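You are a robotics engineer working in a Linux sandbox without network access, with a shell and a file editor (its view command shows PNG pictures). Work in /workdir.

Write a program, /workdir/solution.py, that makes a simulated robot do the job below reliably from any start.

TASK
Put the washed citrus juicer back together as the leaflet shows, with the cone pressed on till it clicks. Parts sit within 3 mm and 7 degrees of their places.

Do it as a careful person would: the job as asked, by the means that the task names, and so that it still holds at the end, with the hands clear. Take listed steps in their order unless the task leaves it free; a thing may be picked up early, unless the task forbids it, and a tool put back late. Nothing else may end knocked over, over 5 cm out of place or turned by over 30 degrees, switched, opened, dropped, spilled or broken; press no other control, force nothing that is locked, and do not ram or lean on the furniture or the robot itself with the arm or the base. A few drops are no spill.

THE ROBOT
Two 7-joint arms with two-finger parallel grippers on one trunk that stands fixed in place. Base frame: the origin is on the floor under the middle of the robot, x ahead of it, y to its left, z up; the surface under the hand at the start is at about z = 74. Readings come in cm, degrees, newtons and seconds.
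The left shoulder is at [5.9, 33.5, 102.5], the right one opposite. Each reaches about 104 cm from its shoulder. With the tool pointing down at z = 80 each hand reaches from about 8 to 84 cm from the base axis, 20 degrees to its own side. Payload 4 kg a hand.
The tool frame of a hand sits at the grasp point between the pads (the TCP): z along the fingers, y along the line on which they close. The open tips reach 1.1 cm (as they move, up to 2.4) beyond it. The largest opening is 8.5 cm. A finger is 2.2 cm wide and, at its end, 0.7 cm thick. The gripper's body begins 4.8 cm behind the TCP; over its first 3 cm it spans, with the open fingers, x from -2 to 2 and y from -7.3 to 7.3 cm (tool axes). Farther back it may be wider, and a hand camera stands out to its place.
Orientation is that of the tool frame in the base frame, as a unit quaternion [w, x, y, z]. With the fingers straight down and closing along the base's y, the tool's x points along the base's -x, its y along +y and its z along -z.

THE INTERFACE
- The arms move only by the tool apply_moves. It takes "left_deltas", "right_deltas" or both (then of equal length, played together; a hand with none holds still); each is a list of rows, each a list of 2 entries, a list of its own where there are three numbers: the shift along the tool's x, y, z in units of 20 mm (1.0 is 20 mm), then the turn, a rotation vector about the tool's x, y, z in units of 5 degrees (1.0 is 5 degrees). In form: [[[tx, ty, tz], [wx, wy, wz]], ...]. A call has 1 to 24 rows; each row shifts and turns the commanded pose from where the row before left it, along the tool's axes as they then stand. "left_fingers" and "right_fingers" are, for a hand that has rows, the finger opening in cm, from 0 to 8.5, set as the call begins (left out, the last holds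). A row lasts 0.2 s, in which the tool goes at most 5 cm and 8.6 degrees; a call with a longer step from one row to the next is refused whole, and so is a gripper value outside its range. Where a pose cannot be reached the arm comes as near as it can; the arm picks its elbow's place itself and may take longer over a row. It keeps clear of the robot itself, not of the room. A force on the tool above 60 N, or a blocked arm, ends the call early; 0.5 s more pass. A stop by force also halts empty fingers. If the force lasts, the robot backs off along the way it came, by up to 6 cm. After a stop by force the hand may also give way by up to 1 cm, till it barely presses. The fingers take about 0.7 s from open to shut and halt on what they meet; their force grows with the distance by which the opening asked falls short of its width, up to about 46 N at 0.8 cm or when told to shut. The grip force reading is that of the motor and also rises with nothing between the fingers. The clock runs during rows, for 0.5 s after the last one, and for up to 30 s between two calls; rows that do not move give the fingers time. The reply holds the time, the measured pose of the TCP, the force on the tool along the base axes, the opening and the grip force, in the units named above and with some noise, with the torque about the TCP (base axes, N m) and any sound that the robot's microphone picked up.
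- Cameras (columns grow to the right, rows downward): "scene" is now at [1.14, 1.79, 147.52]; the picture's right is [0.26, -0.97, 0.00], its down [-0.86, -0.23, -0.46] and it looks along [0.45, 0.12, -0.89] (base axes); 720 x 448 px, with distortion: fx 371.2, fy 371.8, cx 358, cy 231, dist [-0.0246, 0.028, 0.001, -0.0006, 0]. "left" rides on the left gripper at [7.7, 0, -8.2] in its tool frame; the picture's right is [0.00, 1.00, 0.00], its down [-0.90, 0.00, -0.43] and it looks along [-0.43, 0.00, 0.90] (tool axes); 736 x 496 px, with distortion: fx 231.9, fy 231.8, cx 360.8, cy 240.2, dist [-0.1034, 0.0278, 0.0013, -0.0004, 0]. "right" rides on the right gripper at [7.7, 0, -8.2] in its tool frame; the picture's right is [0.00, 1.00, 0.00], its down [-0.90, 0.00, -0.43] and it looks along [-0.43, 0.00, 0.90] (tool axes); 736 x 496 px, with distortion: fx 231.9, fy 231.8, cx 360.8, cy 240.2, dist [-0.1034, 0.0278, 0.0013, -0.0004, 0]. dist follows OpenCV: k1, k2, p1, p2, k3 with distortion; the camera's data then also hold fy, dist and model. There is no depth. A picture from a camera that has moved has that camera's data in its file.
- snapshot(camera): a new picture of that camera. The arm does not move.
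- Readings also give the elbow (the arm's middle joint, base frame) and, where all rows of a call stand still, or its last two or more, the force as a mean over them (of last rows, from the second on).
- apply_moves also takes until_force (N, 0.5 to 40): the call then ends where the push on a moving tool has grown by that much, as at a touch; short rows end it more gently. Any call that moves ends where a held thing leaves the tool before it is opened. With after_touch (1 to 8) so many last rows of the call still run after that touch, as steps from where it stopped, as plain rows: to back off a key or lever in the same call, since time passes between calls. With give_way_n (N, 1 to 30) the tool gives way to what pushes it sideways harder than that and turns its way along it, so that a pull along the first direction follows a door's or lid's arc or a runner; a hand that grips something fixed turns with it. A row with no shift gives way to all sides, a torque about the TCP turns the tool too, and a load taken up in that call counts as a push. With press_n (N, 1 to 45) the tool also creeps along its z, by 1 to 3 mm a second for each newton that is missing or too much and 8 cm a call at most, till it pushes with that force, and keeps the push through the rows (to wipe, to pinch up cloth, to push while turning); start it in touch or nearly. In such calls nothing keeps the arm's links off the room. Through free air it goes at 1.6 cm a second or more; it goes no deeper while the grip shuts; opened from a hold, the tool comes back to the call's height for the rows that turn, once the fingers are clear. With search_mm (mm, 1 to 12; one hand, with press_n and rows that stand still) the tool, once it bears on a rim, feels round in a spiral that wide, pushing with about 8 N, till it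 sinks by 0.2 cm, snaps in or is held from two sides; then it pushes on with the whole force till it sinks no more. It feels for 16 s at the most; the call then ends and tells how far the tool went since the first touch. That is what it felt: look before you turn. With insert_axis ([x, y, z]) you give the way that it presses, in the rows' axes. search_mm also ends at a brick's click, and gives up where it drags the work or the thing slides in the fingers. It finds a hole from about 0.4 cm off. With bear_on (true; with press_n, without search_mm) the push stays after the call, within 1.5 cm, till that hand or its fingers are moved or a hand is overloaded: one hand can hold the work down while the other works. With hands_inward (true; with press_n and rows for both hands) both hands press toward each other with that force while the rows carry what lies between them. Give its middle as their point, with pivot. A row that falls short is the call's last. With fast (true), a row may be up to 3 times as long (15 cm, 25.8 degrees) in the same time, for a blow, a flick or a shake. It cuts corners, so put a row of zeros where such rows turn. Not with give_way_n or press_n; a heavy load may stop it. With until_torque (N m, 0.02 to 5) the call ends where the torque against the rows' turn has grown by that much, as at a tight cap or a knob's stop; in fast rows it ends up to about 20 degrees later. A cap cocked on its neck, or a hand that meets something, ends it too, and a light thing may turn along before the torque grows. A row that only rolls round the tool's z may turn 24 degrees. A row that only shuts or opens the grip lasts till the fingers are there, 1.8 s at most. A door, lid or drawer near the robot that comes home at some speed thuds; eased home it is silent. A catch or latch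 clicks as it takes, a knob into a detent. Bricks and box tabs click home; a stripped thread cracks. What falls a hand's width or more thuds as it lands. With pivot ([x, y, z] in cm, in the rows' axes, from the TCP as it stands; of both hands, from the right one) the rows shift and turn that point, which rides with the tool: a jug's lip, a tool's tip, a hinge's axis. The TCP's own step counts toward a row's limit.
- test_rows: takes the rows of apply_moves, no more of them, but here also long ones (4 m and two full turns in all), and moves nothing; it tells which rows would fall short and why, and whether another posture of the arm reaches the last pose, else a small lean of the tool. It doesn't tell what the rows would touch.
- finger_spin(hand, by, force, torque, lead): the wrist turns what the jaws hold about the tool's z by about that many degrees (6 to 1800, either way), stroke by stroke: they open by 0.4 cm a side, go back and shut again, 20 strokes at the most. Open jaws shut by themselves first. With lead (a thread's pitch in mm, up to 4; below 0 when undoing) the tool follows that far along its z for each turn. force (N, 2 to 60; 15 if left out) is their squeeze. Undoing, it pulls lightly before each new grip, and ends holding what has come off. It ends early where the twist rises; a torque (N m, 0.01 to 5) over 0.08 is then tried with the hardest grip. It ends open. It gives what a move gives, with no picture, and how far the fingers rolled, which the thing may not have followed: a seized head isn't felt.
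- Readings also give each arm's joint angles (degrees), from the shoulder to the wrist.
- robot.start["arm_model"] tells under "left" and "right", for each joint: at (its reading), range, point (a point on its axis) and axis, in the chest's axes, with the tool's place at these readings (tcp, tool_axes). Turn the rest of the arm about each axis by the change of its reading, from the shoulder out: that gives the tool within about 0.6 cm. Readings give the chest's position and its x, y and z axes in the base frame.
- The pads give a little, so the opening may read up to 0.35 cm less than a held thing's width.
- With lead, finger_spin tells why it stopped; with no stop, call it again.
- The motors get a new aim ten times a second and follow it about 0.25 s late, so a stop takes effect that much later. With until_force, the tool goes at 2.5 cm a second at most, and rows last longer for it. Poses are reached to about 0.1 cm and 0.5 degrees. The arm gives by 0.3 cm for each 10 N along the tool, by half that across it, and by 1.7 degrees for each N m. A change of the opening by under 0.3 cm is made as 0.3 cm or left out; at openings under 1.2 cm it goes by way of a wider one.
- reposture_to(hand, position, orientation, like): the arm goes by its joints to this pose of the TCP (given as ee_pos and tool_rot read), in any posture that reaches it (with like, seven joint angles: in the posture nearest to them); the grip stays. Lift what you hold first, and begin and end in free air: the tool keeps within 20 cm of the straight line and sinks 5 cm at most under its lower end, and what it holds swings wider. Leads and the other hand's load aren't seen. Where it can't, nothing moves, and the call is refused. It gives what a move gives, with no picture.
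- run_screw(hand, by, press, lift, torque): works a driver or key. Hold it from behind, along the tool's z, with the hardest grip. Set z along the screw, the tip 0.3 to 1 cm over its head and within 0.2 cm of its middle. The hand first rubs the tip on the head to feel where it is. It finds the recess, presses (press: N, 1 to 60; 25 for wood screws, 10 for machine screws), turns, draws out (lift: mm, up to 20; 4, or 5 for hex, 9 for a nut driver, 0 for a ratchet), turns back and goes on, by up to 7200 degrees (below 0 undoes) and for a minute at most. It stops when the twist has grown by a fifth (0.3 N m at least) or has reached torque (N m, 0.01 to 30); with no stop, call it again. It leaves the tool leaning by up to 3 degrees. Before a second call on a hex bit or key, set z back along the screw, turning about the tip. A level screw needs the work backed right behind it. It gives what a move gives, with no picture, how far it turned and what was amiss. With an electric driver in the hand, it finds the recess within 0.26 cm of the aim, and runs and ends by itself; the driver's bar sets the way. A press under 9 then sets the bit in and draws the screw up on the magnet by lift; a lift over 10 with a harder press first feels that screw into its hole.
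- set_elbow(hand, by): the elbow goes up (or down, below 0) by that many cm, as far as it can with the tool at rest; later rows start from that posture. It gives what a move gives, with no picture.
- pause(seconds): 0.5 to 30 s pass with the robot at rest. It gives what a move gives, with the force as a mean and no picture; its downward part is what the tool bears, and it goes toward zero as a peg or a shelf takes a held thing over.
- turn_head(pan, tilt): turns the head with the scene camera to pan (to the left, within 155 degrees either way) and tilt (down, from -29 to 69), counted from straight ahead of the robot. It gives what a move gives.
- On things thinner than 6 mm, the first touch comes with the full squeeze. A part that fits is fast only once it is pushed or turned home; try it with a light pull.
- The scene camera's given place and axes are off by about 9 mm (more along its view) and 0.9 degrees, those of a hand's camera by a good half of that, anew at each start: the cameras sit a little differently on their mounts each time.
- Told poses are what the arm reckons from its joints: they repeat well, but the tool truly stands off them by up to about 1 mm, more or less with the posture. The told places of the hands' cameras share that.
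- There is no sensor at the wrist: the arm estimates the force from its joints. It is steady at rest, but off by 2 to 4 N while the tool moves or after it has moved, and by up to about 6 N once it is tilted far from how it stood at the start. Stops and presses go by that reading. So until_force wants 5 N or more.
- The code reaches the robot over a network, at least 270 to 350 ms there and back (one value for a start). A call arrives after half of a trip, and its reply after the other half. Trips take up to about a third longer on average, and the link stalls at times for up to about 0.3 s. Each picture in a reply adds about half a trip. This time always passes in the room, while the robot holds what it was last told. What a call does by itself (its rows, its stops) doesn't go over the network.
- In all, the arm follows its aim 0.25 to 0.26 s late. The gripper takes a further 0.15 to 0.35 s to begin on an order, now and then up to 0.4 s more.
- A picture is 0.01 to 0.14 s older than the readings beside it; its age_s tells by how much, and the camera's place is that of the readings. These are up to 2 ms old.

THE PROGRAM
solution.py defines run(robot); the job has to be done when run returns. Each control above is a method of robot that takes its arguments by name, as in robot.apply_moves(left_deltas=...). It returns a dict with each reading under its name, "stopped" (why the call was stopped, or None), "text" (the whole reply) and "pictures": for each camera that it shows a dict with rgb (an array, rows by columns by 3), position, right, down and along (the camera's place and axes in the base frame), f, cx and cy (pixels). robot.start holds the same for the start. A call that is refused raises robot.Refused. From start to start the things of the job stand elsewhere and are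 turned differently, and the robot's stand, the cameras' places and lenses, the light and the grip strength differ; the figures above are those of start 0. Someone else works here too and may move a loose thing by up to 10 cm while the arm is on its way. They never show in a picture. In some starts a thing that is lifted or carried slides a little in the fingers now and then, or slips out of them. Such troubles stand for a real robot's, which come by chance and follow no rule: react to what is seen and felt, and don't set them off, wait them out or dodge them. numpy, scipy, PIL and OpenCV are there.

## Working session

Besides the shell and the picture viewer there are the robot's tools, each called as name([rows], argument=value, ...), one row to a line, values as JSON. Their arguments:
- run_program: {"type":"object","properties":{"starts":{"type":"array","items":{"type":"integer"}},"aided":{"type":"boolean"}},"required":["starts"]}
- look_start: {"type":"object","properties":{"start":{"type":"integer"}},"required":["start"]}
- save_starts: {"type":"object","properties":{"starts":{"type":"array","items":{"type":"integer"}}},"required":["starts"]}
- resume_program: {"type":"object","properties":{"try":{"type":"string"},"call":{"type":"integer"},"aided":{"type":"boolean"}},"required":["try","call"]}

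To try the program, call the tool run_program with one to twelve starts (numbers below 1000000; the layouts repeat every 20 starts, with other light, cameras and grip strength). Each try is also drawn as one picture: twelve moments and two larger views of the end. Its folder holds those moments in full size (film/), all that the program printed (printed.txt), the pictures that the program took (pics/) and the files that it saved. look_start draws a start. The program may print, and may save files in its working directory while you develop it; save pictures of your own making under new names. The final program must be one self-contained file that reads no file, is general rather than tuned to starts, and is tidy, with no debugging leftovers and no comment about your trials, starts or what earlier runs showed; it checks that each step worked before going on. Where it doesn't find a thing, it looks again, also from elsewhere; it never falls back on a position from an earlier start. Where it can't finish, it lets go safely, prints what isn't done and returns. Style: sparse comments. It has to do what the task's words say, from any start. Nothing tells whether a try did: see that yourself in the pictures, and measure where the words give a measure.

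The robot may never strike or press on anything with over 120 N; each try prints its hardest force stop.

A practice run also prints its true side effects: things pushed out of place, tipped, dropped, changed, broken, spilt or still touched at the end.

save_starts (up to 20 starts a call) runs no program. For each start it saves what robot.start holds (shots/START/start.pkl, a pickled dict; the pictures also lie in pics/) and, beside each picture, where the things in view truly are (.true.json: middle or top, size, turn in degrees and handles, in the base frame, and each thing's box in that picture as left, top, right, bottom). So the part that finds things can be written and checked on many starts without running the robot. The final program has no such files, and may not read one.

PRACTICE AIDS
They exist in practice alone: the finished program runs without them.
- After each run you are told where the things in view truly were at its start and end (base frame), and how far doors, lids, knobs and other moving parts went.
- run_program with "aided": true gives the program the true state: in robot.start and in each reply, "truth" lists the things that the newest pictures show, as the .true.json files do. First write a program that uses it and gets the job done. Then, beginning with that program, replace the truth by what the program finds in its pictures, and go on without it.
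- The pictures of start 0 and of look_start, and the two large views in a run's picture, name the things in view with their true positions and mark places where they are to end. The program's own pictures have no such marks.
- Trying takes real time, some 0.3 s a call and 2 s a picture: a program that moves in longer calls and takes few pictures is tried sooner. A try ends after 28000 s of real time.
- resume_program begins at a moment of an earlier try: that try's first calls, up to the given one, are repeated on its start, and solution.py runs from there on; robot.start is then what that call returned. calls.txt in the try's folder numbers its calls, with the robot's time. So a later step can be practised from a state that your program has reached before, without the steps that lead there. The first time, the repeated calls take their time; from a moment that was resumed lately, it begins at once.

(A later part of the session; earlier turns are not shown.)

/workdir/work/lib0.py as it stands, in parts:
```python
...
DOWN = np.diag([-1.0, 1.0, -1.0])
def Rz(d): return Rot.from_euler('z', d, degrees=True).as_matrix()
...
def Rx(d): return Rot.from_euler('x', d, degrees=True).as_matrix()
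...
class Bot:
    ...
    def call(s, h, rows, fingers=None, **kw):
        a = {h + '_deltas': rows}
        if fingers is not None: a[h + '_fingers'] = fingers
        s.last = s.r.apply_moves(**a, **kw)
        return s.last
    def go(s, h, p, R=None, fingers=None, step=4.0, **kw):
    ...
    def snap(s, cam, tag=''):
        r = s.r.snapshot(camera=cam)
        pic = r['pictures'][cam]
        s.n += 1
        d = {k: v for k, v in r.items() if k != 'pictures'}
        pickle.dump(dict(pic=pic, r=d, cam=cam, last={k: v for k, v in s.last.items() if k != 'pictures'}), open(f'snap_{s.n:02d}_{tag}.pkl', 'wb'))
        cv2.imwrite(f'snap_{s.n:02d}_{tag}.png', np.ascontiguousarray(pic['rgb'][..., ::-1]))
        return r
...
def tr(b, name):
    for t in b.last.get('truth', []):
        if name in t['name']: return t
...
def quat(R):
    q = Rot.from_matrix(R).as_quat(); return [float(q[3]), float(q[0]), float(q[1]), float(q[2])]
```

run_program(starts=[0], aided=true)

```text
start 0: the program ran to its end; ended at 73 s after 42 calls; force stops 0; side effects: juicer cone is still touched; picture: runs/005_start0/film.png
truly, at the start (base frame, cm): juicer motor base middle [46.3, 17.5, 77.9], turned -95.0 degrees; drive spindle middle [30.4, 25.8, 78.8], turned -85.0 degrees; juice jug middle [38.9, -18.1, 77.4], turned -88.0 degrees; pulp strainer middle [43.0, 37.1, 75.5], turned 1.0 degrees; dust cover middle [54.5, -0.4, 77.8], turned 89.0 degrees; reamer cone middle [45.4, 51.1, 76.6], turned 75.0 degrees; spindle holder middle [30.4, 25.8, 75.0], turned -85.0 degrees; leaflet middle [79.0, 18.2, 87.3], turned -90.0 degrees; ice pack middle [39.5, -36.5, 75.1], turned -90.0 degrees; short divider middle [52.3, -45.0, 77.4], turned -90.0 degrees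; dressing pot middle [40.5, -46.0, 76.0], turned -90.0 degrees; long divider middle [56.4, -45.0, 77.4], turned -90.0 degrees; peg rack middle [54.5, -45.0, 75.5], turned -90.0 degrees
truly, at the end (base frame, cm): juicer motor base middle [46.3, 17.5, 77.9], turned -95.0 degrees; drive spindle middle [30.4, 25.8, 78.8], turned -79.0 degrees; juice jug middle [38.9, -18.1, 77.4], turned -88.0 degrees; pulp strainer middle [43.0, 37.1, 75.5], turned 1.0 degrees; dust cover middle [54.5, -0.4, 77.8], turned 89.0 degrees; reamer cone middle [45.0, 14.9, 100.2], turned 75.0 degrees; spindle holder middle [30.4, 25.8, 75.0], turned -85.0 degrees; leaflet middle [79.0, 18.2, 87.3], turned -90.0 degrees
much as was asked; the commanded pose now lies on the row's line, as far along as the tool got | stopped in row 1 (left hand): the force on the tool changed by as much as was asked; the commanded pose now lies on the row's line, as far along as the tool got {'name': 'drive spindle', 'centre': [30.4, 25.8, 78.8], 'size': [1.7, 1.7, 8.8], 'yaw': -79.0, 'tilt': 0, 'foot_top_z': [74.4, 83.2]}
t 47.8 p [30.46, 25.77, 80.59] q [0.001, 0.709, -0.705, -0.002] F [0.7, -0.7, -0.7] M [0.03, 0.04, 0.02] op 7.57 gf 0.1 stop None
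go left [30.4 25.8 90. ] err [-0.09  0.01  0.02] [0.24 0.41 0.16] F [2.6, -0.4, 0.4] op 7.57 j [-4.8, 6.8, -22.5, 131.8, 3.4, 41.7, 70.2] t 49.2 []
go left [45.4 51.1 85. ] err [ 0.03 -0.03  0.08] [-0.08 -0.24 -0.16] F [1.3, -1.0, 1.4] op 7.57 j [-32.4, 31.4, -11.2, 105.0, 8.8, 44.3, 106.3] t 52.5 []
{'name': 'reamer cone', 'centre': [45.4, 51.1, 76.6], 'size': [5.4, 5.4, 5.2], 'yaw': 75.0, 'tilt': 0, 'foot_top_z': [74.0, 79.2]}
go left [45.4 51.1 85. ] err [-0.03  0.03 -0.03] [0.   0.   0.16] F [2.0, -1.3, 1.0] op 7.57 j [-32.9, 31.6, -11.5, 105.0, 8.6, 44.2, 107.0] t 54.2 []
go left [45.4 51.1 76.4] err [-0.02 -0.01  0.02] [0.   0.   0.16] F [1.0, 0.3, 2.3] op 7.57 j [-31.1, 41.1, -9.1, 108.7, 11.7, 31.1, 104.3] t 55.7 []
t 59.4 p [45.38, 51.09, 76.44] q [0.001, -0.706, 0.708, -0.001] F [0.7, 0.1, 1.7] M [-0.07, 0.04, -0.05] op 5.6 gf 45.2 stop None
go left [45.4 51.1 86. ] err [0.01 0.04 0.04] [ 0.    0.   -0.32] F [1.1, -1.4, -1.5] op 5.6 j [-32.7, 30.5, -11.2, 104.2, 7.8, 46.0, 107.3] t 62.4 []
t 62.4 p [45.41, 51.14, 86.04] q [0.0, 0.709, -0.705, 0.0] F [1.1, -1.4, -1.5] M [0.28, 0.13, -0.22] op 5.6 gf 44.8 stop None {'name': 'reamer cone', 'centre': [45.4, 51.1, 86.2], 'size': [5.4, 5.4, 5.2], 'yaw': 76.0, 'tilt': 0, 'foot_top_z': [83.6, 88.8]}
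go left [ 45  15 100] err [-0.01  0.05  0.04] [-0.41 -0.24  0.16] F [0.2, -1.4, -1.8] op 5.6 j [9.8, 20.7, -20.6, 91.2, 7.6, 69.9, 58.3] t 65.8 []
{'name': 'reamer cone', 'centre': [45.0, 15.0, 100.2], 'size': [5.4, 5.4, 5.2], 'yaw': 75.0, 'tilt': 1, 'foot_top_z': [97.6, 102.8]}
go left [45 14 98] err [ 0.01  0.   -0.03] [0.11 0.37 0.27] F [1.7, 1.0, -0.9] op 5.6 j [-41.3, 44.7, -39.4, 113.7, -53.6, 57.5, 139.8] t 69.0 []
{'name': 'reamer cone', 'centre': [45.1, 14.1, 98.1], 'size': [5.4, 5.4, 5.2], 'yaw': 51.0, 'tilt': 70, 'foot_top_z': [94.1, 102.1]}
go left [ 45  15 100] err [ 0.01 -0.01  0.04] [-0.24 -0.08 -0.16] F [0.5, 1.8, -0.7] op 5.6 j [10.3, 20.5, -20.0, 91.4, 7.4, 69.6, 58.1] t 72.3 []
```

```bash
cd /workdir; D=runs/005_start0; grep -v '^right\|^chest\|^head' $D/printed.txt | cut -c1-210 | head -46; cat > work/crop.py <<'E'
import sys,cv2,numpy as np
# out cols size gamma  file:cx,cy,half ...
out=sys.argv[1]; cols=int(sys.argv[2]); S=int(sys.argv[3]); g=float(sys.argv[4]); ims=[]
import glob
for a in sys.argv[5:]:
    f,c=a.split(':'); f=sorted(glob.glob(f))[0]; cx,cy,h=map(int,c.split(','))
    im=cv2.copyMakeBorder(cv2.imread(f),300,300,300,300,0)[300+cy-h:300+cy+h,300+cx-h:300+cx+h]
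    im=(255*(cv2.resize(im,(S,S),interpolation=cv2.INTER_CUBIC)/255.)**g).astype(np.uint8)
    cv2.putText(im,f.split('/')[-1][:-4],(4,14),0,0.5,(0,255,255),1); ims.append(im)
M=np.zeros((S*((len(ims)+cols-1)//cols),S*cols,3),np.uint8)
for k,i in enumerate(ims): M[k//cols*S:k//cols*S+S,k%cols*S:k%cols*S+S]=i
cv2.imwrite(out,M)
E
ls $D/*.png; python3 work/crop.py work/a.png 4 380 0.6 $(for i in 01 02 03 04 05 06 07 08 09 10 11; do echo "$D/snap_$i*.png:360,280,150"; done)
```

```text
go left [30.4 25.8 95. ] err [-0.01 -0.01 -0.04] [ 0.16 -0.    0.08] F [2.5, 0.2, -1.5] op 4.04 j [-1.8, 0.6, -18.0, 125.9, 0.3, 53.4, 73.6] t 3.1 []
t: 3.1
left_ee_pos: [30.39, 25.79, 94.96]
left_tool_rot: [0.001, -0.707, 0.708, -0.001]
left_wrist_force: [2.5, 0.2, -1.5]
left_moment: [0.08, 0.32, 0.02]
left_opening: 4.04
left_grasp_force: 0.1
left_joint angles: [-1.8, 0.6, -18.0, 125.9, 0.3, 53.4, 73.6]
left_elbow: [6.21, 33.59, 144.61]
left joints allow a turn about the tool's z of: [100.0, -240.0]
t 4.2 p [30.43, 25.79, 94.96] q [0.001, -0.705, 0.709, -0.001] F [2.5, 0.2, -1.6] M [0.07, 0.31, 0.02] op 4.04 gf 0.0 stop None
t 5.3 p [30.43, 25.79, 94.96] q [0.001, -0.705, 0.709, -0.001] F [2.5, 0.2, -1.7] M [0.07, 0.31, 0.03] op 4.04 gf 0.0 stop None
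t 6.3 p [30.43, 25.79, 94.96] q [0.001, -0.705, 0.709, -0.001] F [2.4, 0.2, -1.8] M [0.07, 0.3, 0.02] op 4.04 gf 0.1 stop None
t 7.4 p [30.43, 25.79, 94.96] q [0.001, -0.705, 0.709, -0.001] F [2.4, 0.2, -1.7] M [0.07, 0.3, 0.03] op 4.04 gf 0.0 stop None
t 8.4 p [30.46, 25.69, 94.94] q [0.001, -0.705, 0.709, -0.001] F [2.2, 0.7, -1.7] M [-0.02, 0.28, 0.01] op 4.04 gf 0.0 stop None
t 9.5 p [30.46, 25.7, 94.94] q [0.001, -0.705, 0.709, -0.001] F [2.2, 0.7, -1.6] M [-0.02, 0.29, 0.01] op 4.04 gf 0.1 stop None
t 10.5 p [30.46, 25.7, 94.94] q [0.001, -0.705, 0.709, -0.001] F [2.3, 0.5, -1.7] M [0.0, 0.3, 0.01] op 4.04 gf 0.0 stop None
t 11.5 p [30.46, 25.7, 94.94] q [0.001, -0.705, 0.709, -0.001] F [2.2, 0.6, -1.7] M [0.0, 0.28, 0.01] op 4.04 gf 0.0 stop None
go left [30.4 25.8 86. ] err [-0.12 -0.1  -0.01] [ 0.    0.   -0.16] F [1.4, 1.9, -0.9] op 4.04 j [1.6, 13.0, -17.4, 135.6, 7.3, 32.1, 65.0] t 13.0 []
{'name': 'drive spindle', 'centre': [30.4, 25.8, 78.8], 'size': [1.7, 1.7, 8.8], 'yaw': -85.0, 'tilt': 0, 'foot_top_z': [74.4, 83.2]}
go left [30.4 25.8 86. ] err [0.06 0.07 0.04] [ 0.16 -0.   -0.16] F [1.3, 0.9, -0.7] op 4.04 j [1.2, 13.0, -17.3, 135.5, 7.3, 32.2, 65.5] t 14.7 []
go left [30.4 25.8 80.5] err [-0.15 -0.02 -0.03] [-0.49  0.16 -0.16] F [2.9, 0.8, 0.8] op 4.04 j [6.5, 23.2, -12.1, 139.6, 14.1, 18.6, 58.8] t 16.0 []
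t 18.4 p [30.33, 25.77, 80.44] q [0.003, 0.708, -0.706, -0.002] F [2.0, 0.8, 0.2] M [-0.12, 0.19, 0.03] op 1.68 gf 45.8 stop None
go left [30.4 25.8 86. ] err [ 0.04 -0.05  0.08] [-0.08  0.08  0.16] F [1.4, 2.9, -1.1] op 1.68 j [0.3, 13.2, -18.5, 135.2, 7.5, 32.6, 65.4] t 21.1 []
t 21.1 p [30.44, 25.75, 86.08] q [-0.001, -0.706, 0.708, 0.0] F [1.4, 2.9, -1.1] M [-0.47, 0.18, -0.14] op 1.68 gf 45.6 stop None {'name': 'drive spindle', 'centre': [30.4, 25.8, 84.4], 'size': [1.7, 1.7, 8.8],
go left [ 45  12 104] err [-0.14  0.01 -0.04] [-0.16  0.    0.16] F [0.3, -0.4, -0.9] op 1.68 j [13.1, 20.5, -21.8, 84.0, 7.7, 77.0, 54.8] t 23.8 []
t 34.3 p [44.98, 6.96, 102.03] q [-0.38, 0.597, -0.596, -0.379] F [-0.1, 0.5, -2.1] M [0.36, 0.06, -0.01] op 8.52 gf 0.1 stop None [20.1, 29.2, 4.5, 110.9, -86.2, 62.6, -44.7]
{'name': 'drive spindle', 'centre': [44.9, 12.1, 102.3], 'size': [1.7, 1.7, 8.8], 'yaw': -85.0, 'tilt': 0, 'foot_top_z': [97.9, 106.7]}
go left [ 45  15 101] err [0.05 0.   0.03] [ 0.1  -0.09  0.15] F [3.5, 1.4, 0.1] op 1.68 j [-35.6, 31.1, -32.0, 110.6, -50.7, 62.8, 129.1] t 37.4 []
{'name': 'drive spindle', 'centre': [45.1, 13.6, 100.2], 'size': [1.7, 1.7, 8.8], 'yaw': -80.0, 'tilt': 60, 'foot_top_z': [97.2, 103.2]}
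go left [ 45  15 104] err [ 0.02 -0.02  0.04] [ 0.08 -0.08  0.16] F [2.2, -0.6, 0.4] op 1.68 j [9.3, 18.7, -21.5, 86.4, 7.1, 76.2, 58.7] t 40.5 []
go left [30.4 25.8 86. ] err [-0.08 -0.08 -0.04] [ 0.08  0.08 -0.32] F [1.4, 1.0, 0.9] op 1.68 j [-0.1, 13.3, -19.1, 135.6, 7.9, 32.1, 64.5] t 42.7 []
go left [30.4 25.8 82.3] err [-0.02 -0.03 -0.06] [-0.08 -0.08  0.32] F [2.7, 1.9, -1.1] op 1.68 j [3.8, 19.9, -15.5, 138.5, 13.6, 23.0, 59.3] t 43.8 []
STOP stopped in row 1 (left hand): the force on the tool changed by as much as was asked; the commanded pose now lies on the row's line, as far along as the tool got
go left [30.4 25.8 80.4] err [-0.05 -0.02  0.18] [-0.24 -0.08 -0.32] F [1.0, -0.5, -0.3] op 1.68 j [6.1, 23.0, -12.9, 139.6, 15.7, 18.8, 56.8] t 45.8 []
t 45.8 p [30.35, 25.78, 80.58] q [0.001, 0.709, -0.705, -0.002] F [1.0, -0.5, -0.3] M [0.09, 0.17, 0.13] op 1.68 gf 46.3 stop stopped in row 1 (left hand): the force on the tool changed by as much as was asked;
t 47.8 p [30.46, 25.77, 80.59] q [0.001, 0.709, -0.705, -0.002] F [0.7, -0.7, -0.7] M [0.03, 0.04, 0.02] op 7.57 gf 0.1 stop None
go left [30.4 25.8 90. ] err [-0.09  0.01  0.02] [0.24 0.41 0.16] F [2.6, -0.4, 0.4] op 7.57 j [-4.8, 6.8, -22.5, 131.8, 3.4, 41.7, 70.2] t 49.2 []
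go left [45.4 51.1 85. ] err [ 0.03 -0.03  0.08] [-0.08 -0.24 -0.16] F [1.3, -1.0, 1.4] op 7.57 j [-32.4, 31.4, -11.2, 105.0, 8.8, 44.3, 106.3] t 52.5 []
{'name': 'reamer cone', 'centre': [45.4, 51.1, 76.6], 'size': [5.4, 5.4, 5.2], 'yaw': 75.0, 'tilt': 0, 'foot_top_z': [74.0, 79.2]}
go left [45.4 51.1 85. ] err [-0.03  0.03 -0.03] [0.   0.   0.16] F [2.0, -1.3, 1.0] op 7.57 j [-32.9, 31.6, -11.5, 105.0, 8.6, 44.2, 107.0] t 54.2 []
go left [45.4 51.1 76.4] err [-0.02 -0.01  0.02] [0.   0.   0.16] F [1.0, 0.3, 2.3] op 7.57 j [-31.1, 41.1, -9.1, 108.7, 11.7, 31.1, 104.3] t 55.7 []
t 59.4 p [45.38, 51.09, 76.44] q [0.001, -0.706, 0.708, -0.001] F [0.7, 0.1, 1.7] M [-0.07, 0.04, -0.05] op 5.6 gf 45.2 stop None
go left [45.4 51.1 86. ] err [0.01 0.04 0.04] [ 0.    0.   -0.32] F [1.1, -1.4, -1.5] op 5.6 j [-32.7, 30.5, -11.2, 104.2, 7.8, 46.0, 107.3] t 62.4 []
t 62.4 p [45.41, 51.14, 86.04] q [0.0, 0.709, -0.705, 0.0] F [1.1, -1.4, -1.5] M [0.28, 0.13, -0.22] op 5.6 gf 44.8 stop None {'name': 'reamer cone', 'centre': [45.4, 51.1, 86.2], 'size': [5.4, 5.4, 5.2], 'yaw'
runs/005_start0/film.png
runs/005_start0/snap_01_sp.png
runs/005_start0/snap_02_sp.png
runs/005_start0/snap_03_spheld.png
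runs/005_start0/snap_04_spheld.png
runs/005_start0/snap_05_spside.png
runs/005_start0/snap_06_spunder.png
runs/005_start0/snap_07_cone.png
runs/005_start0/snap_08_cone.png
runs/005_start0/snap_09_coneheld.png
runs/005_start0/snap_10_coneside.png
runs/005_start0/snap_11_coneunder.png
```

View /workdir/work/a.png

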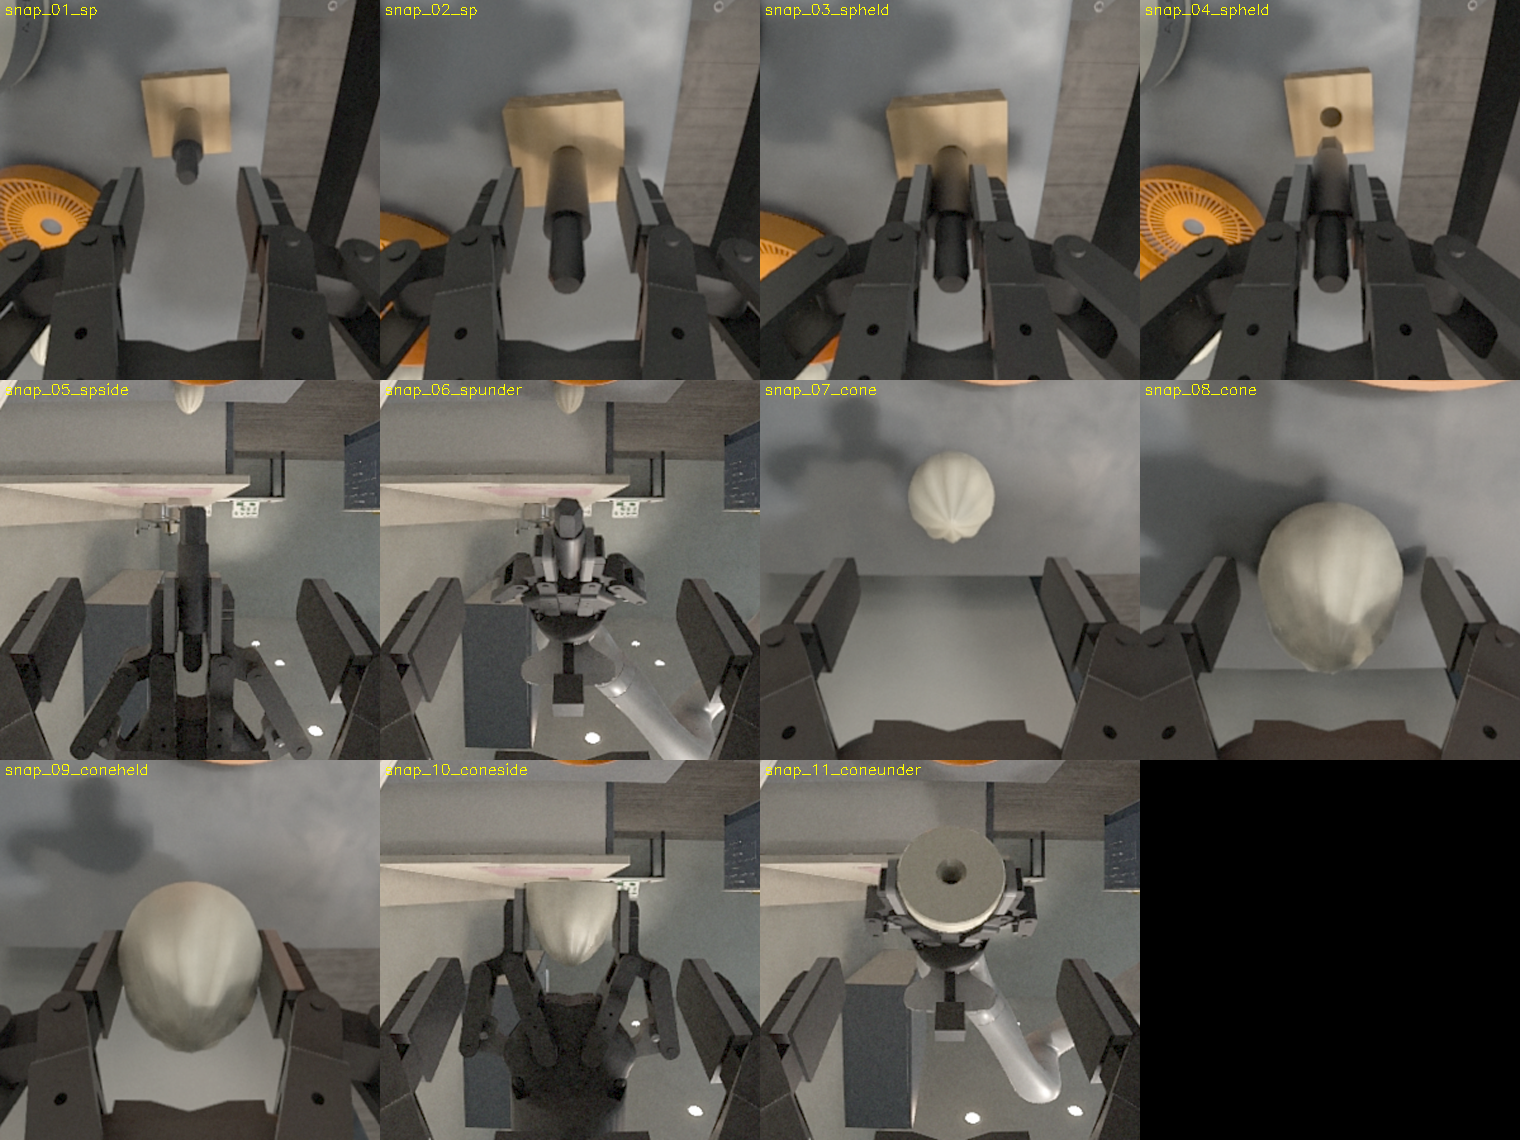

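```bash
cd /workdir; sed -i "s/        print('go', h, np.round(p, 2).*/        print('go', h, np.round(p, 2), 'err', np.round(p1 - p, 2), 'F', r[h+'_wrist_force'], 'op', r[h+'_opening'], 'j7', r[h+'_joint angles'][6])/" work/lib0.py
cat > work/e4.py <<'E'
def run(robot):
    b = Bot(robot)
    R = Rz(90) @ DOWN
    RR = np.array([[0, 0, -1.], [1, 0, 0], [0, 1, 0]]).T
    RR[:, 1] = np.cross(RR[:, 2], RR[:, 0])
    RR = Rx(-25) @ RR
    b.go('left', [46, 17, 100], R)
    for i in range(16): print(b.call('left', [[[0.01, 0, 0], [0, 0, 0]]])['left_ee_pos'], end=' ')
    print()
    b.go('left', [46, 17, 92], R); b.go('left', [46, 17, 85], R); b.snap('left', 'base0')
    c = np.array(tr(b, 'motor')['centre']); print(c)
    for az, d, z in [(20, 0, 86), (90, 3, 85), (160, 0, 86), (230, 4, 88), (290, 0, 92), (200, 7, 84.2), (140, -5, 90)]:
        b.go('left', np.r_[c[:2], 0] + Rz(az) @ [d, 0, z], Rz(az) @ DOWN); b.snap('left', 'base'); print(tr(b, 'motor'))
    b.go('left', [46, 17, 100], R)
    b.go('right', [35, -40, 108], DOWN)
    b.last = robot.reposture_to(hand='right', position=[45, -30, 102], orientation=quat(RR))
    for name, z in [('jug', 86), ('cover', 86), ('strainer', 84)]:
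        c = np.array(tr(b, name)['centre']) if tr(b, name) else None
        c = np.array([t for t in robot.start['truth'] if name in t['name']][0]['centre'])
        if name == 'jug':
            c[:2] += [-0.06, 1.75]
            b.go('right', [40, -50, 102])
        b.go('left', np.r_[c[:2], 95], R)
        for az, d, dz in [(30, 0, 0), (100, 4, -2), (170, -4, 0)]:
            b.go('left', np.r_[c[:2], 0] + Rz(az) @ [d, 0, z + dz], Rz(az) @ DOWN); b.snap('left', name); print(tr(b, name))
        b.go('left', np.r_[c[:2], 95], R)
E
cat work/lib0.py work/e4.py > solution.py
```

```text
(no output)
```

run_program(starts=[0], aided=true)

```text
start 0: the program ran to its end; ended at 114 s after 62 calls; force stops 0; side effects: none; picture: runs/006_start0/film.png
truly, at the start (base frame, cm): juicer motor base middle [46.3, 17.5, 77.9], turned -95.0 degrees; drive spindle middle [30.4, 25.8, 78.8], turned -85.0 degrees; juice jug middle [38.9, -18.1, 77.4], turned -88.0 degrees; pulp strainer middle [43.0, 37.1, 75.5], turned 1.0 degrees; dust cover middle [54.5, -0.4, 77.8], turned 89.0 degrees; reamer cone middle [45.4, 51.1, 76.6], turned 75.0 degrees; spindle holder middle [30.4, 25.8, 75.0], turned -85.0 degrees; leaflet middle [79.0, 18.2, 87.3], turned -90.0 degrees; ice pack middle [39.5, -36.5, 75.1], turned -90.0 degrees; short divider middle [52.3, -45.0, 77.4], turned -90.0 degrees; dressing pot middle [40.5, -46.0, 76.0], turned -90.0 degrees; long divider middle [56.4, -45.0, 77.4], turned -90.0 degrees; peg rack middle [54.5, -45.0, 75.5], turned -90.0 degrees
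truly, at the end (base frame, cm): juicer motor base middle [46.3, 17.5, 77.9], turned -95.0 degrees; drive spindle middle [30.4, 25.8, 78.8], turned -85.0 degrees; juice jug middle [38.9, -18.1, 77.4], turned -88.0 degrees; pulp strainer middle [43.0, 37.1, 75.5], turned 1.0 degrees; dust cover middle [54.5, -0.4, 77.8], turned 89.0 degrees; reamer cone middle [45.4, 51.1, 76.6], turned 75.0 degrees; spindle holder middle [30.4, 25.8, 75.0], turned -85.0 degrees; dressing pot middle [40.5, -46.0, 76.0], turned -90.0 degrees; short divider middle [52.3, -45.0, 77.4], turned -90.0 degrees; ice pack middle [39.5, -36.5, 75.1], turned -90.0 degrees; long divider middle [56.4, -45.0, 77.4], turned -90.0 degrees; peg rack middle [54.5, -45.0, 75.5], turned -90.0 degrees; lunch box middle [49.5, -65.5, 77.0], turned -90.0 degrees; leaflet middle [79.0, 18.2, 87.3], turned -90.0 degrees; leaflet middle [76.4, -65.5, 87.3], turned -90.0 degrees
eft [ 38.84 -16.35  95.  ] err [ 0.05 -0.02 -0.13] F [1.0, 0.1, -0.3] op 8.52 j7 29.0
go left [ 38.84 -16.35  86.  ] err [-0.06  0.04 -0.03] F [1.6, -1.2, 0.5] op 8.52 j7 81.1
{'name': 'juice jug', 'centre': [38.9, -18.1, 77.4], 'size': [18.9, 13.5, 6.8], 'yaw': -88.0, 'tilt': 0, 'foot_top_z': [74.0, 80.8]}
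go left [ 38.15 -12.41  84.  ] err [ 0.1  -0.03  0.04] F [2.9, 0.5, 1.0] op 8.52 j7 22.0
{'name': 'juice jug', 'centre': [38.9, -18.1, 77.4], 'size': [18.9, 13.5, 6.8], 'yaw': -88.0, 'tilt': 0, 'foot_top_z': [74.0, 80.8]}
go left [ 42.78 -17.04  86.  ] err [-0.14  0.   -0.02] F [2.0, -0.2, -0.3] op 8.52 j7 -38.0
{'name': 'juice jug', 'centre': [38.9, -18.1, 77.4], 'size': [18.9, 13.5, 6.8], 'yaw': -88.0, 'tilt': 0, 'foot_top_z': [74.0, 80.8]}
go left [ 38.84 -16.35  95.  ] err [ 0.08  0.   -0.01] F [2.7, 0.5, -0.9] op 8.52 j7 30.8
go left [54.5 -0.4 95. ] err [-0.06 -0.03 -0.01] F [2.2, 0.5, 0.8] op 8.52 j7 53.0
go left [54.5 -0.4 86. ] err [0.07 0.06 0.02] F [1.8, -0.5, 1.2] op 8.52 j7 105.0
{'name': 'dust cover', 'centre': [54.5, -0.4, 77.8], 'size': [13.0, 13.0, 7.7], 'yaw': 89.0, 'tilt': 0, 'foot_top_z': [74.0, 81.7]}
go left [53.81  3.54 84.  ] err [ 0.05  0.03 -0.04] F [1.2, -1.4, -0.1] op 8.52 j7 47.2
{'name': 'dust cover', 'centre': [54.5, -0.4, 77.8], 'size': [13.0, 13.0, 7.7], 'yaw': 89.0, 'tilt': 0, 'foot_top_z': [74.0, 81.7]}
go left [58.44 -1.09 86.  ] err [ 0.02 -0.01  0.03] F [0.0, -0.4, 1.5] op 8.52 j7 -15.2
{'name': 'dust cover', 'centre': [54.5, -0.4, 77.8], 'size': [13.0, 13.0, 7.7], 'yaw': 89.0, 'tilt': 0, 'foot_top_z': [74.0, 81.7]}
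go left [54.5 -0.4 95. ] err [-0.02 -0.01  0.11] F [0.5, 0.4, -0.9] op 8.52 j7 53.8
go left [43.  37.1 95. ] err [ 0.01 -0.1   0.18] F [1.8, -0.7, 0.5] op 8.52 j7 96.2
go left [43.  37.1 84. ] err [ 0.02 -0.01 -0.09] F [0.7, 0.3, 0.4] op 8.52 j7 148.2
{'name': 'pulp strainer', 'centre': [43.0, 37.1, 75.5], 'size': [13.9, 13.9, 3.0], 'yaw': 1.0, 'tilt': 0, 'foot_top_z': [74.0, 77.0]}
go left [42.31 41.04 82.  ] err [-0.01  0.01  0.04] F [-0.1, -1.3, -1.0] op 8.52 j7 100.5
{'name': 'pulp strainer', 'centre': [43.0, 37.1, 75.5], 'size': [13.9, 13.9, 3.0], 'yaw': 1.0, 'tilt': 0, 'foot_top_z': [74.0, 77.0]}
go left [46.94 36.41 84.  ] err [-0.05  0.08  0.05] F [1.5, 0.6, -0.8] op 8.52 j7 37.0
{'name': 'pulp strainer', 'centre': [43.0, 37.1, 75.5], 'size': [13.9, 13.9, 3.0], 'yaw': 1.0, 'tilt': 0, 'foot_top_z': [74.0, 77.0]}
go left [43.  37.1 95. ] err [-0.01 -0.12  0.08] F [1.9, -0.3, -1.2] op 8.52 j7 100.8
```

```bash
cd /workdir; D=runs/006_start0; head -2 $D/printed.txt; python3 work/crop.py work/a.png 4 380 0.7 $D/snap_01*.png:360,230,160 $D/snap_02*.png:360,230,160 $D/snap_03*.png:360,200,160 $D/snap_07*.png:360,150,190 $D/snap_09*.png:360,230,160 $D/snap_10*.png:360,170,170 $D/snap_11*.png:360,250,160 $D/snap_12*.png:360,230,130 $D/snap_13*.png:360,170,140 $D/snap_14*.png:360,250,130  $D/snap_16*.png:360,170,160 $D/snap_17*.png:360,230,130
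```

```text
go left [ 46  17 100] err [ 0.03 -0.04  0.01] F [2.8, 0.0, -1.4] op 8.52 j7 64.3
[46.06, 17.0, 99.98] [46.06, 17.0, 99.99] [45.98, 16.87, 100.0] [45.99, 16.88, 100.0] [45.99, 16.88, 100.0] [45.99, 16.88, 100.0] [45.99, 16.88, 100.0] [45.99, 16.79, 99.98] [45.99, 16.8, 99.98] [45.99, 16.8, 99.98] [45.99, 16.8, 99.98] [45.99, 16.8, 99.98] [46.03, 16.67, 100.01] [46.03, 16.68, 100.01] [46.03, 16.68, 100.01] [46.03, 16.68, 100.01] 
```

View /workdir/work/a.png

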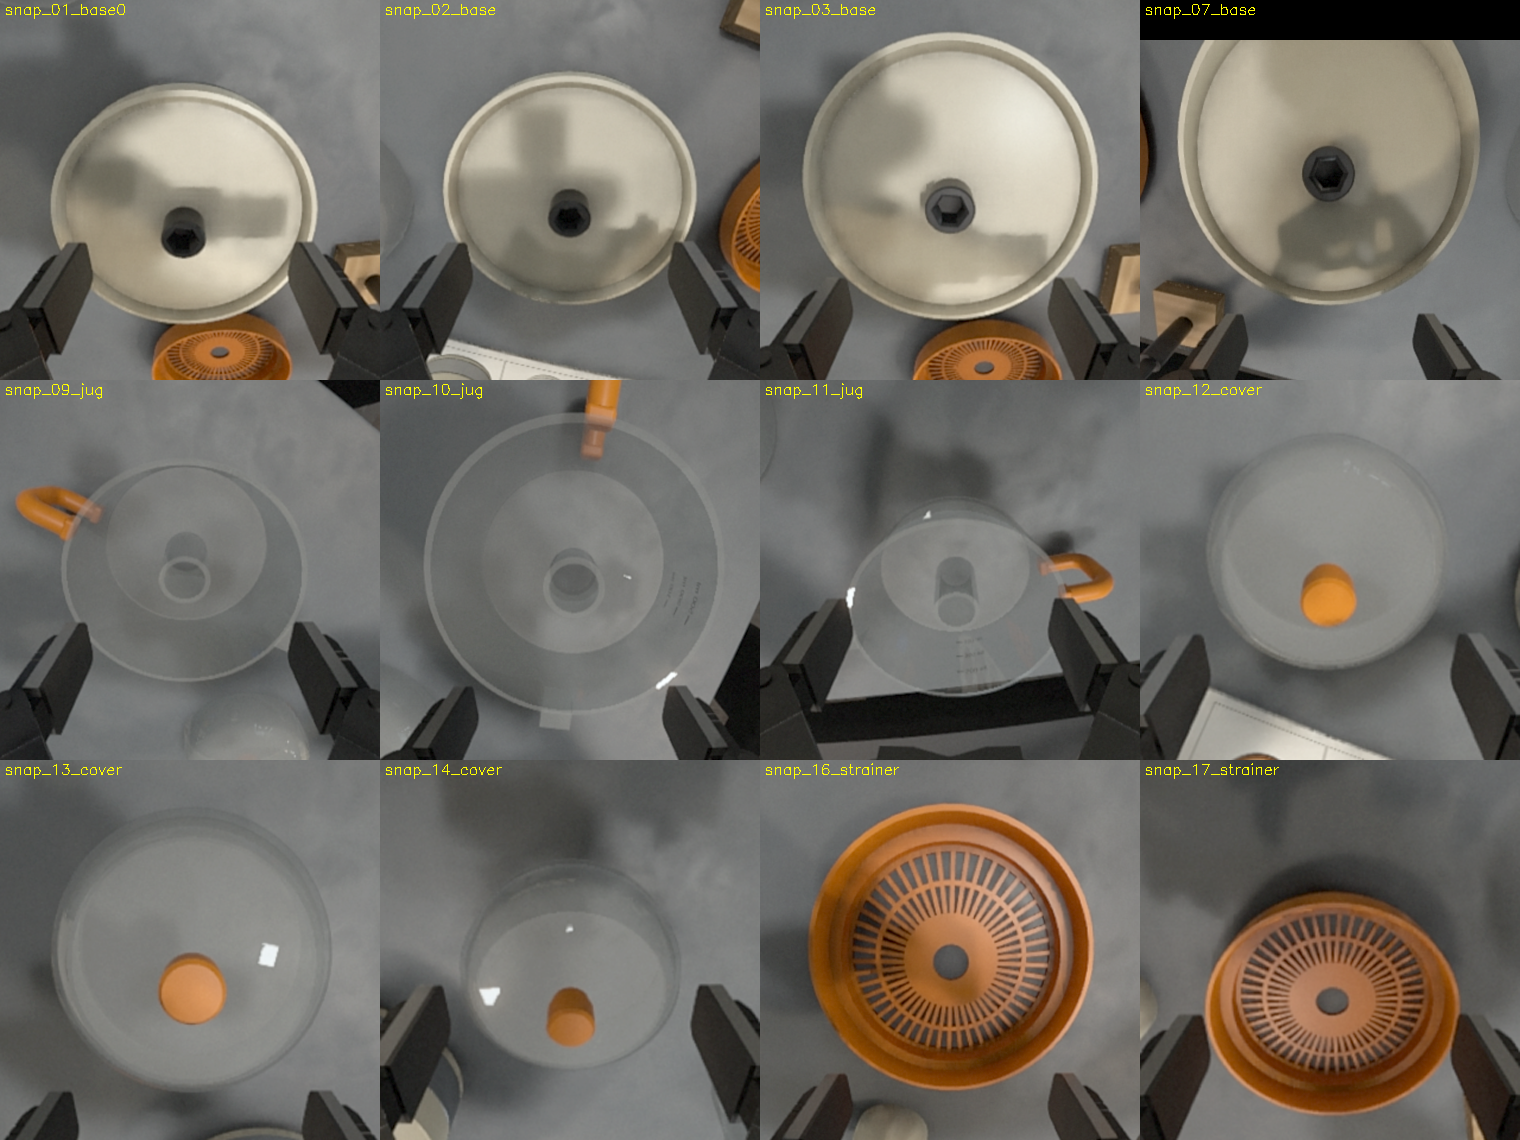

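```bash
cd /workdir; cat > work/geo.py <<'E'
import numpy as np, cv2, pickle, glob
from scipy.spatial.transform import Rotation as Rot
from scipy.ndimage import map_coordinates, gaussian_filter1d
from scipy.optimize import least_squares
class View:
    def __init__(s, pic, cal=None):
        s.rgb = np.asarray(pic['rgb']).astype(np.float32)
        R = np.array([pic['right'], pic['down'], pic['along']], float).T
        u, _, vt = np.linalg.svd(R); s.R0 = u @ vt
        s.p0 = np.array(pic['position'], float)
        s.f = np.array([pic['f'], pic['fy']]); s.c = np.array([pic['cx'], pic['cy']]); s.d = np.array(pic['dist'], float)
        s.cal = np.zeros(6) if cal is None else cal
    def pose(s, cal=None):
        cal = s.cal if cal is None else cal
        return s.p0 + s.R0 @ cal[:3], s.R0 @ Rot.from_rotvec(np.radians(cal[3:6])).as_matrix()
    def proj(s, P, cal=None):
        p, R = s.pose(cal)
        q = (np.asarray(P, float) - p) @ R
        x, y = q[..., 0] / q[..., 2], q[..., 1] / q[..., 2]
        k1, k2, p1, p2, k3 = s.d; r2 = x * x + y * y
        g = 1 + r2 * (k1 + r2 * (k2 + r2 * k3))
        return np.stack([x * g + 2 * p1 * x * y + p2 * (r2 + 2 * x * x), y * g + p1 * (r2 + 2 * y * y) + 2 * p2 * x * y], -1) * s.f + s.c
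    def ray(s, uv):
        K = np.array([[s.f[0], 0, s.c[0]], [0, s.f[1], s.c[1]], [0, 0, 1]])
        xy = cv2.undistortPointsIter(np.array(uv, float).reshape(-1, 1, 2), K, s.d, None, None, (3, 30, 1e-7)).reshape(-1, 2)
        p, R = s.pose()
        return np.c_[xy, np.ones(len(xy))] @ R.T
    def onz(s, uv, z):
        d = s.ray(uv); p, _ = s.pose()
        return p + d * ((z - p[2]) / d[:, 2])[:, None]
def load(pat):
    out = []
    for f in sorted(glob.glob(pat)):
        d = pickle.load(open(f, 'rb')); v = View(d['pic']); v.name = f; v.last = d['last']; v.truth = d['r'].get('truth'); out.append(v)
    return out
def circ(c, r, z, n=90, a=None):
    a = np.arange(n) * 2 * np.pi / n if a is None else a
    return np.c_[c[0] + r * np.cos(a), c[1] + r * np.sin(a), np.full(len(a), z)]
def sample(img, uv):
    return map_coordinates(img, [uv[..., 1], uv[..., 0]], order=1, mode='nearest')
def find_edges(img, uv, nrm, w, pol, thr=2.0):
    t = np.arange(-w - 1, w + 1.01, 0.25)
    pr = sample(img, uv[:, None] + t[None, :, None] * nrm[:, None])
    g = gaussian_filter1d(pr, 2.0, axis=1, order=1) * 4
    g = g * pol if pol else np.abs(g)
    k = np.argmax(g[:, 4:-4], 1) + 4; i = np.arange(len(k))
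    a, b, c = g[i, k - 1], g[i, k], g[i, k + 1]
    ok = (b > thr) & (b >= a) & (b >= c)
    off = t[k] + 0.25 * np.clip(0.5 * (a - c) / np.minimum(a - 2 * b + c, -1e-6), -1, 1)
    H, W = img.shape
    ok &= (uv[:, 0] > 5) & (uv[:, 0] < W - 5) & (uv[:, 1] > 5) & (uv[:, 1] < H - 5)
    return off, ok, b
def normals(uv):
    t = np.roll(uv, -1, 0) - np.roll(uv, 1, 0); n = np.c_[t[:, 1], -t[:, 0]]; n /= np.linalg.norm(n, axis=1)[:, None]
    return n * np.sign(((uv - uv.mean(0)) * n).sum())
def overlay(v, curves, S=4, box=None, g=0.7, size=None):
    im = (255 * (v.rgb / 255) ** g).astype(np.uint8)[..., ::-1]
    im = cv2.resize(im, None, fx=S, fy=S, interpolation=cv2.INTER_CUBIC)
    cols = [(0, 255, 0), (255, 0, 0), (0, 0, 255), (255, 255, 0), (255, 0, 255), (0, 255, 255)]
    al = []
    for k, P in enumerate(curves):
        uv = v.proj(P) if P.shape[1] == 3 else P; al.append(uv)
        for u in uv:
            if np.all(np.abs(u) < 2000): cv2.circle(im, tuple(np.round(((u + .5) * S - .5) * 16).astype(int)), 20, cols[k % 6], -1, cv2.LINE_AA, 4)
    if box is None:
        al = np.vstack(al); c = (al.max(0) + al.min(0)) / 2; h = (al.max(0) - al.min(0)).max() / 2 + 10; box = (c[0], c[1], h)
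    x, y, h = [int(a * S) for a in box]; B = 2000
    im = cv2.copyMakeBorder(im, B, B, B, B, 0)[B + y - h:B + y + h, B + x - h:B + x + h]
    return cv2.resize(im, (size, size), interpolation=cv2.INTER_AREA) if size else im
def tile(ims, cols, out):
    H = max(i.shape[0] for i in ims); W = max(i.shape[1] for i in ims)
    M = np.zeros((H * ((len(ims) + cols - 1) // cols), W * cols, 3), np.uint8)
    for k, i in enumerate(ims): M[k // cols * H:k // cols * H + i.shape[0], k % cols * W:k % cols * W + i.shape[1]] = i
    cv2.imwrite(out, M)
E
cat > work/c1.py <<'E'
import sys; sys.path.insert(0,'work')
from geo import *
np.set_printoptions(precision=3,suppress=True,linewidth=150)
B=load('runs/006_start0/snap_0[1-8]*.pkl'); S=load('runs/006_start0/snap_1[5-7]*.pkl')
def yel(v): return v.rgb[...,0]*1.5-v.rgb[...,2]*1.0
def ora(v): return v.rgb[...,0]-v.rgb[...,2]
def gray(v): return v.rgb.mean(2)
# params: cal6, base xy, str xy, rimr, rimz, bossr, strr, holer, holez
x=np.r_[np.zeros(6),46.3,17.5,43,37.1,7.1,80.8,1.1,6.95,1.05,74.3]
def curves(x):
    out=[]
    for v in B:
        az=np.arctan2(*(x[6:8]-v.p0[:2])[::-1]); d=np.linalg.norm(x[6:8]-v.p0[:2])
        out.append((v,circ(x[6:8],x[10],x[11],120),gray,-1,np.cos(np.arange(120)*np.pi/60-az)>-0.5,1))
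        out.append((v,circ(x[6:8],x[12],81.8,40),gray,1,np.cos(np.arange(40)*np.pi/20-az)>(0.1 if d>1 else -2),0.5))
    for v in S:
        az=np.arctan2(*(x[8:10]-v.p0[:2])[::-1])
        out.append((v,circ(x[8:10],x[13],77,120),ora,-1,np.cos(np.arange(120)*np.pi/60-az)>-0.5,1))
        out.append((v,circ(x[8:10],x[14],x[15],40),ora,1,np.cos(np.arange(40)*np.pi/20-az)<0,0.5))
    return out
for w in [14,10,6,4,2,2,2]:
    obs=[]
    for v,P,ch,pol,m,_ in curves(x):
        uv=v.proj(P,x[:6]); n=normals(uv); off,ok,s=find_edges(ch(v),uv,n,w,pol)
        obs.append((uv+off[:,None]*n,n,ok&m&(sample(gray(v),uv+4*n)>25)))
    def res(x): return np.concatenate([((c[0].proj(c[1],x[:6])-o[0])*o[1]).sum(1)[o[2]] for c,o in zip(curves(x),obs)])
    r=least_squares(res,x,loss='cauchy',f_scale=w/4); x=r.x
    print(w,x,np.median(np.abs(r.fun)))
np.save('work/cal0.npy',x[:6])
for v in B+S: v.cal=x[:6]
tile([overlay(v,[circ(x[6:8],x[10],x[11]),circ(x[6:8],x[12],81.8,20)],size=500) for v in B[1:8:3]],3,'work/a.png')
E
python3 work/c1.py
```

```text
14 [-0.016  0.417  0.235 -0.421  0.284 -0.109 46.37  17.56  43.026 37.114  6.962 80.855  0.949  6.934  0.871 73.951] 0.23493856435968885
10 [ 0.004  0.528  0.127 -0.308  0.231 -0.121 46.371 17.557 43.026 37.134  6.993 80.975  1.115  7.031  1.03  74.423] 0.1922869872687659
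6 [ 0.011  0.535  0.128 -0.287  0.21  -0.146 46.369 17.557 43.028 37.134  6.991 80.982  1.12   7.031  1.033 74.424] 0.17191015722330083
4 [ 0.011  0.535  0.13  -0.285  0.211 -0.148 46.368 17.558 43.029 37.134  6.991 80.981  1.12   7.03   1.033 74.422] 0.16769127855053303
2 [ 0.01   0.535  0.137 -0.276  0.21  -0.156 46.368 17.559 43.033 37.134  6.993 80.972  1.118  7.026  1.032 74.416] 0.1655793300133525
2 [ 0.01   0.535  0.137 -0.276  0.21  -0.156 46.368 17.559 43.033 37.134  6.993 80.972  1.118  7.026  1.032 74.416] 0.16342939771125276
2 [ 0.01   0.535  0.137 -0.276  0.21  -0.156 46.368 17.559 43.033 37.134  6.993 80.972  1.118  7.026  1.032 74.416] 0.16343197219376854
```

```bash
cd /workdir; cat > work/c2.py <<'E'
import sys; sys.path.insert(0,'work')
from geo import *
from scipy.ndimage import gaussian_filter, maximum_filter
np.set_printoptions(precision=2,suppress=True,linewidth=150)
cal=np.load('work/cal0.npy')
def rz(vs,c,rs,zs,name):
    a=np.arange(72)*np.pi/36
    M=np.zeros((len(zs),len(rs)))
    for v in vs:
        v.cal=cal
        g=gaussian_filter(np.log(v.rgb.mean(2)+10),0.6)
        for i,z in enumerate(zs):
            P=np.stack([c[0]+rs[:,None]*np.cos(a),c[1]+rs[:,None]*np.sin(a),np.full((len(rs),72),z)],-1)
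            uv=v.proj(P); t=np.roll(uv,-1,1)-np.roll(uv,1,1); n=np.stack([t[...,1],-t[...,0]],-1); n/=np.linalg.norm(n,axis=-1,keepdims=True)
            n*=np.sign(((uv-uv.mean(1,keepdims=True))*n).sum((1,2)))[:,None,None]
            d=sample(g,uv+0.7*n)-sample(g,uv-0.7*n)
            M[i]+=np.clip(d,-.04,.04).mean(1)/len(vs)
    A=np.abs(M); pk=(A==maximum_filter(A,(9,5)))&(A>0.011)
    L=sorted([(-A[i,j],rs[j],zs[i]-74,M[i,j]) for i,j in zip(*np.nonzero(pk))])[:16]
    print(name); print('  '+'  '.join(f'(r {r:.2f} z {z:.2f} {m*1000:.0f})' for _,r,z,m in sorted(L,key=lambda q:q[1])))
    im=np.clip(128+M*127/0.03,0,255).astype(np.uint8)[::-1]
    return cv2.cvtColor(cv2.resize(im,None,fx=2,fy=4,interpolation=cv2.INTER_LINEAR),8)
D='runs/006_start0/'
rs=np.arange(0.3,7.5,0.025); zs=np.arange(73.8,82.3,0.05)
ims=[rz(load(D+'snap_0[1-8]*.pkl'),(46.368,17.559),rs,zs,'base'),rz(load(D+'snap_1[5-7]*.pkl'),(43.033,37.134),rs,zs,'strainer')]
# centre search for jug and cover
def cen(vs,c,r,z,pol):
    c=np.array(c,float)
    for w in [6,3,2]:
        obs=[]
        for v in vs:
            v.cal=cal
            uv=v.proj(circ(c,r,z)); n=normals(uv); off,ok,s=find_edges(v.rgb.mean(2) if pol==-1 else v.rgb[...,2]-v.rgb[...,0],uv,n,w,pol,1.0); obs.append((uv+off[:,None]*n,n,ok))
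        f=lambda x:np.concatenate([((v.proj(circ(x,x[2],x[3]))-o[0])*o[1]).sum(1)[o[2]] for v,o in zip(vs,obs)])
        x=least_squares(f,np.r_[c,r,z],loss='cauchy',f_scale=.5).x; c=x[:2]; r,z=x[2:]
    print(x); return c
J=load(D+'snap_09*.pkl')+load(D+'snap_1[01]*.pkl'); C=load(D+'snap_1[2-4]*.pkl')
ims.append(rz(J,cen(J,(38.84,-16.35),6.75,80.8,-1),rs,zs,'jug'))
ims.append(rz(C,cen(C,(54.5,-0.4),1.1,81.6,1),rs,zs,'cover'))
tile(ims,4,'work/a.png'); cv2.imwrite('work/a.png',cv2.resize(cv2.imread('work/a.png'),None,fx=.65,fy=.65,interpolation=cv2.INTER_AREA))
E
python3 work/c2.py
```

```text
base
  (r 0.58 z 7.65 35)  (r 0.73 z 4.50 25)  (r 0.73 z 3.90 24)  (r 0.80 z 7.85 39)  (r 0.98 z 5.60 26)  (r 1.00 z 6.25 30)  (r 1.00 z 5.05 26)  (r 1.05 z 4.55 25)  (r 1.10 z 3.85 24)  (r 1.18 z 7.75 37)  (r 1.25 z 6.75 37)  (r 1.45 z 4.75 26)  (r 6.35 z 6.30 -33)  (r 6.68 z 6.40 34)  (r 6.75 z 6.80 34)  (r 7.08 z 6.95 -36)
strainer
  (r 0.95 z 0.40 40)  (r 0.95 z 0.45 40)  (r 0.95 z 0.50 40)  (r 0.98 z 0.30 40)  (r 0.98 z 0.35 40)  (r 0.98 z 0.40 40)  (r 0.98 z 0.45 40)  (r 0.98 z 0.50 40)  (r 0.98 z 0.55 40)  (r 0.98 z 0.60 40)  (r 1.00 z 0.20 40)  (r 1.00 z 0.25 40)  (r 1.00 z 0.30 40)  (r 1.00 z 0.35 40)  (r 1.00 z 0.40 40)  (r 1.00 z 0.45 40)
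[ 38.86 -16.67   6.78  80.86]
jug
  (r 1.18 z 5.55 40)  (r 1.20 z 5.45 40)  (r 1.20 z 5.50 40)  (r 1.20 z 5.55 40)  (r 1.20 z 5.60 40)  (r 1.23 z 5.50 40)  (r 1.23 z 5.55 40)  (r 1.23 z 5.60 40)  (r 1.23 z 5.65 40)  (r 1.25 z 5.55 40)  (r 1.25 z 5.60 40)  (r 1.50 z 5.60 -34)  (r 1.63 z 0.30 38)  (r 6.08 z 0.60 -39)  (r 6.45 z 6.80 35)  (r 6.78 z 6.85 -34)
[54.56 -0.4   1.19 81.54]
cover
  (r 0.30 z 4.65 11)  (r 0.40 z 2.65 -13)  (r 0.48 z 4.45 12)  (r 0.65 z 6.75 -14)  (r 1.03 z 7.65 -27)  (r 1.10 z 5.55 20)  (r 1.35 z 7.40 19)  (r 4.45 z 6.70 -16)  (r 5.18 z 5.40 -34)  (r 5.65 z 4.75 -28)  (r 5.93 z 4.30 -29)  (r 6.33 z 3.85 -25)  (r 6.90 z 3.05 -14)  (r 7.15 z 2.15 -12)  (r 7.18 z 2.70 -12)
```

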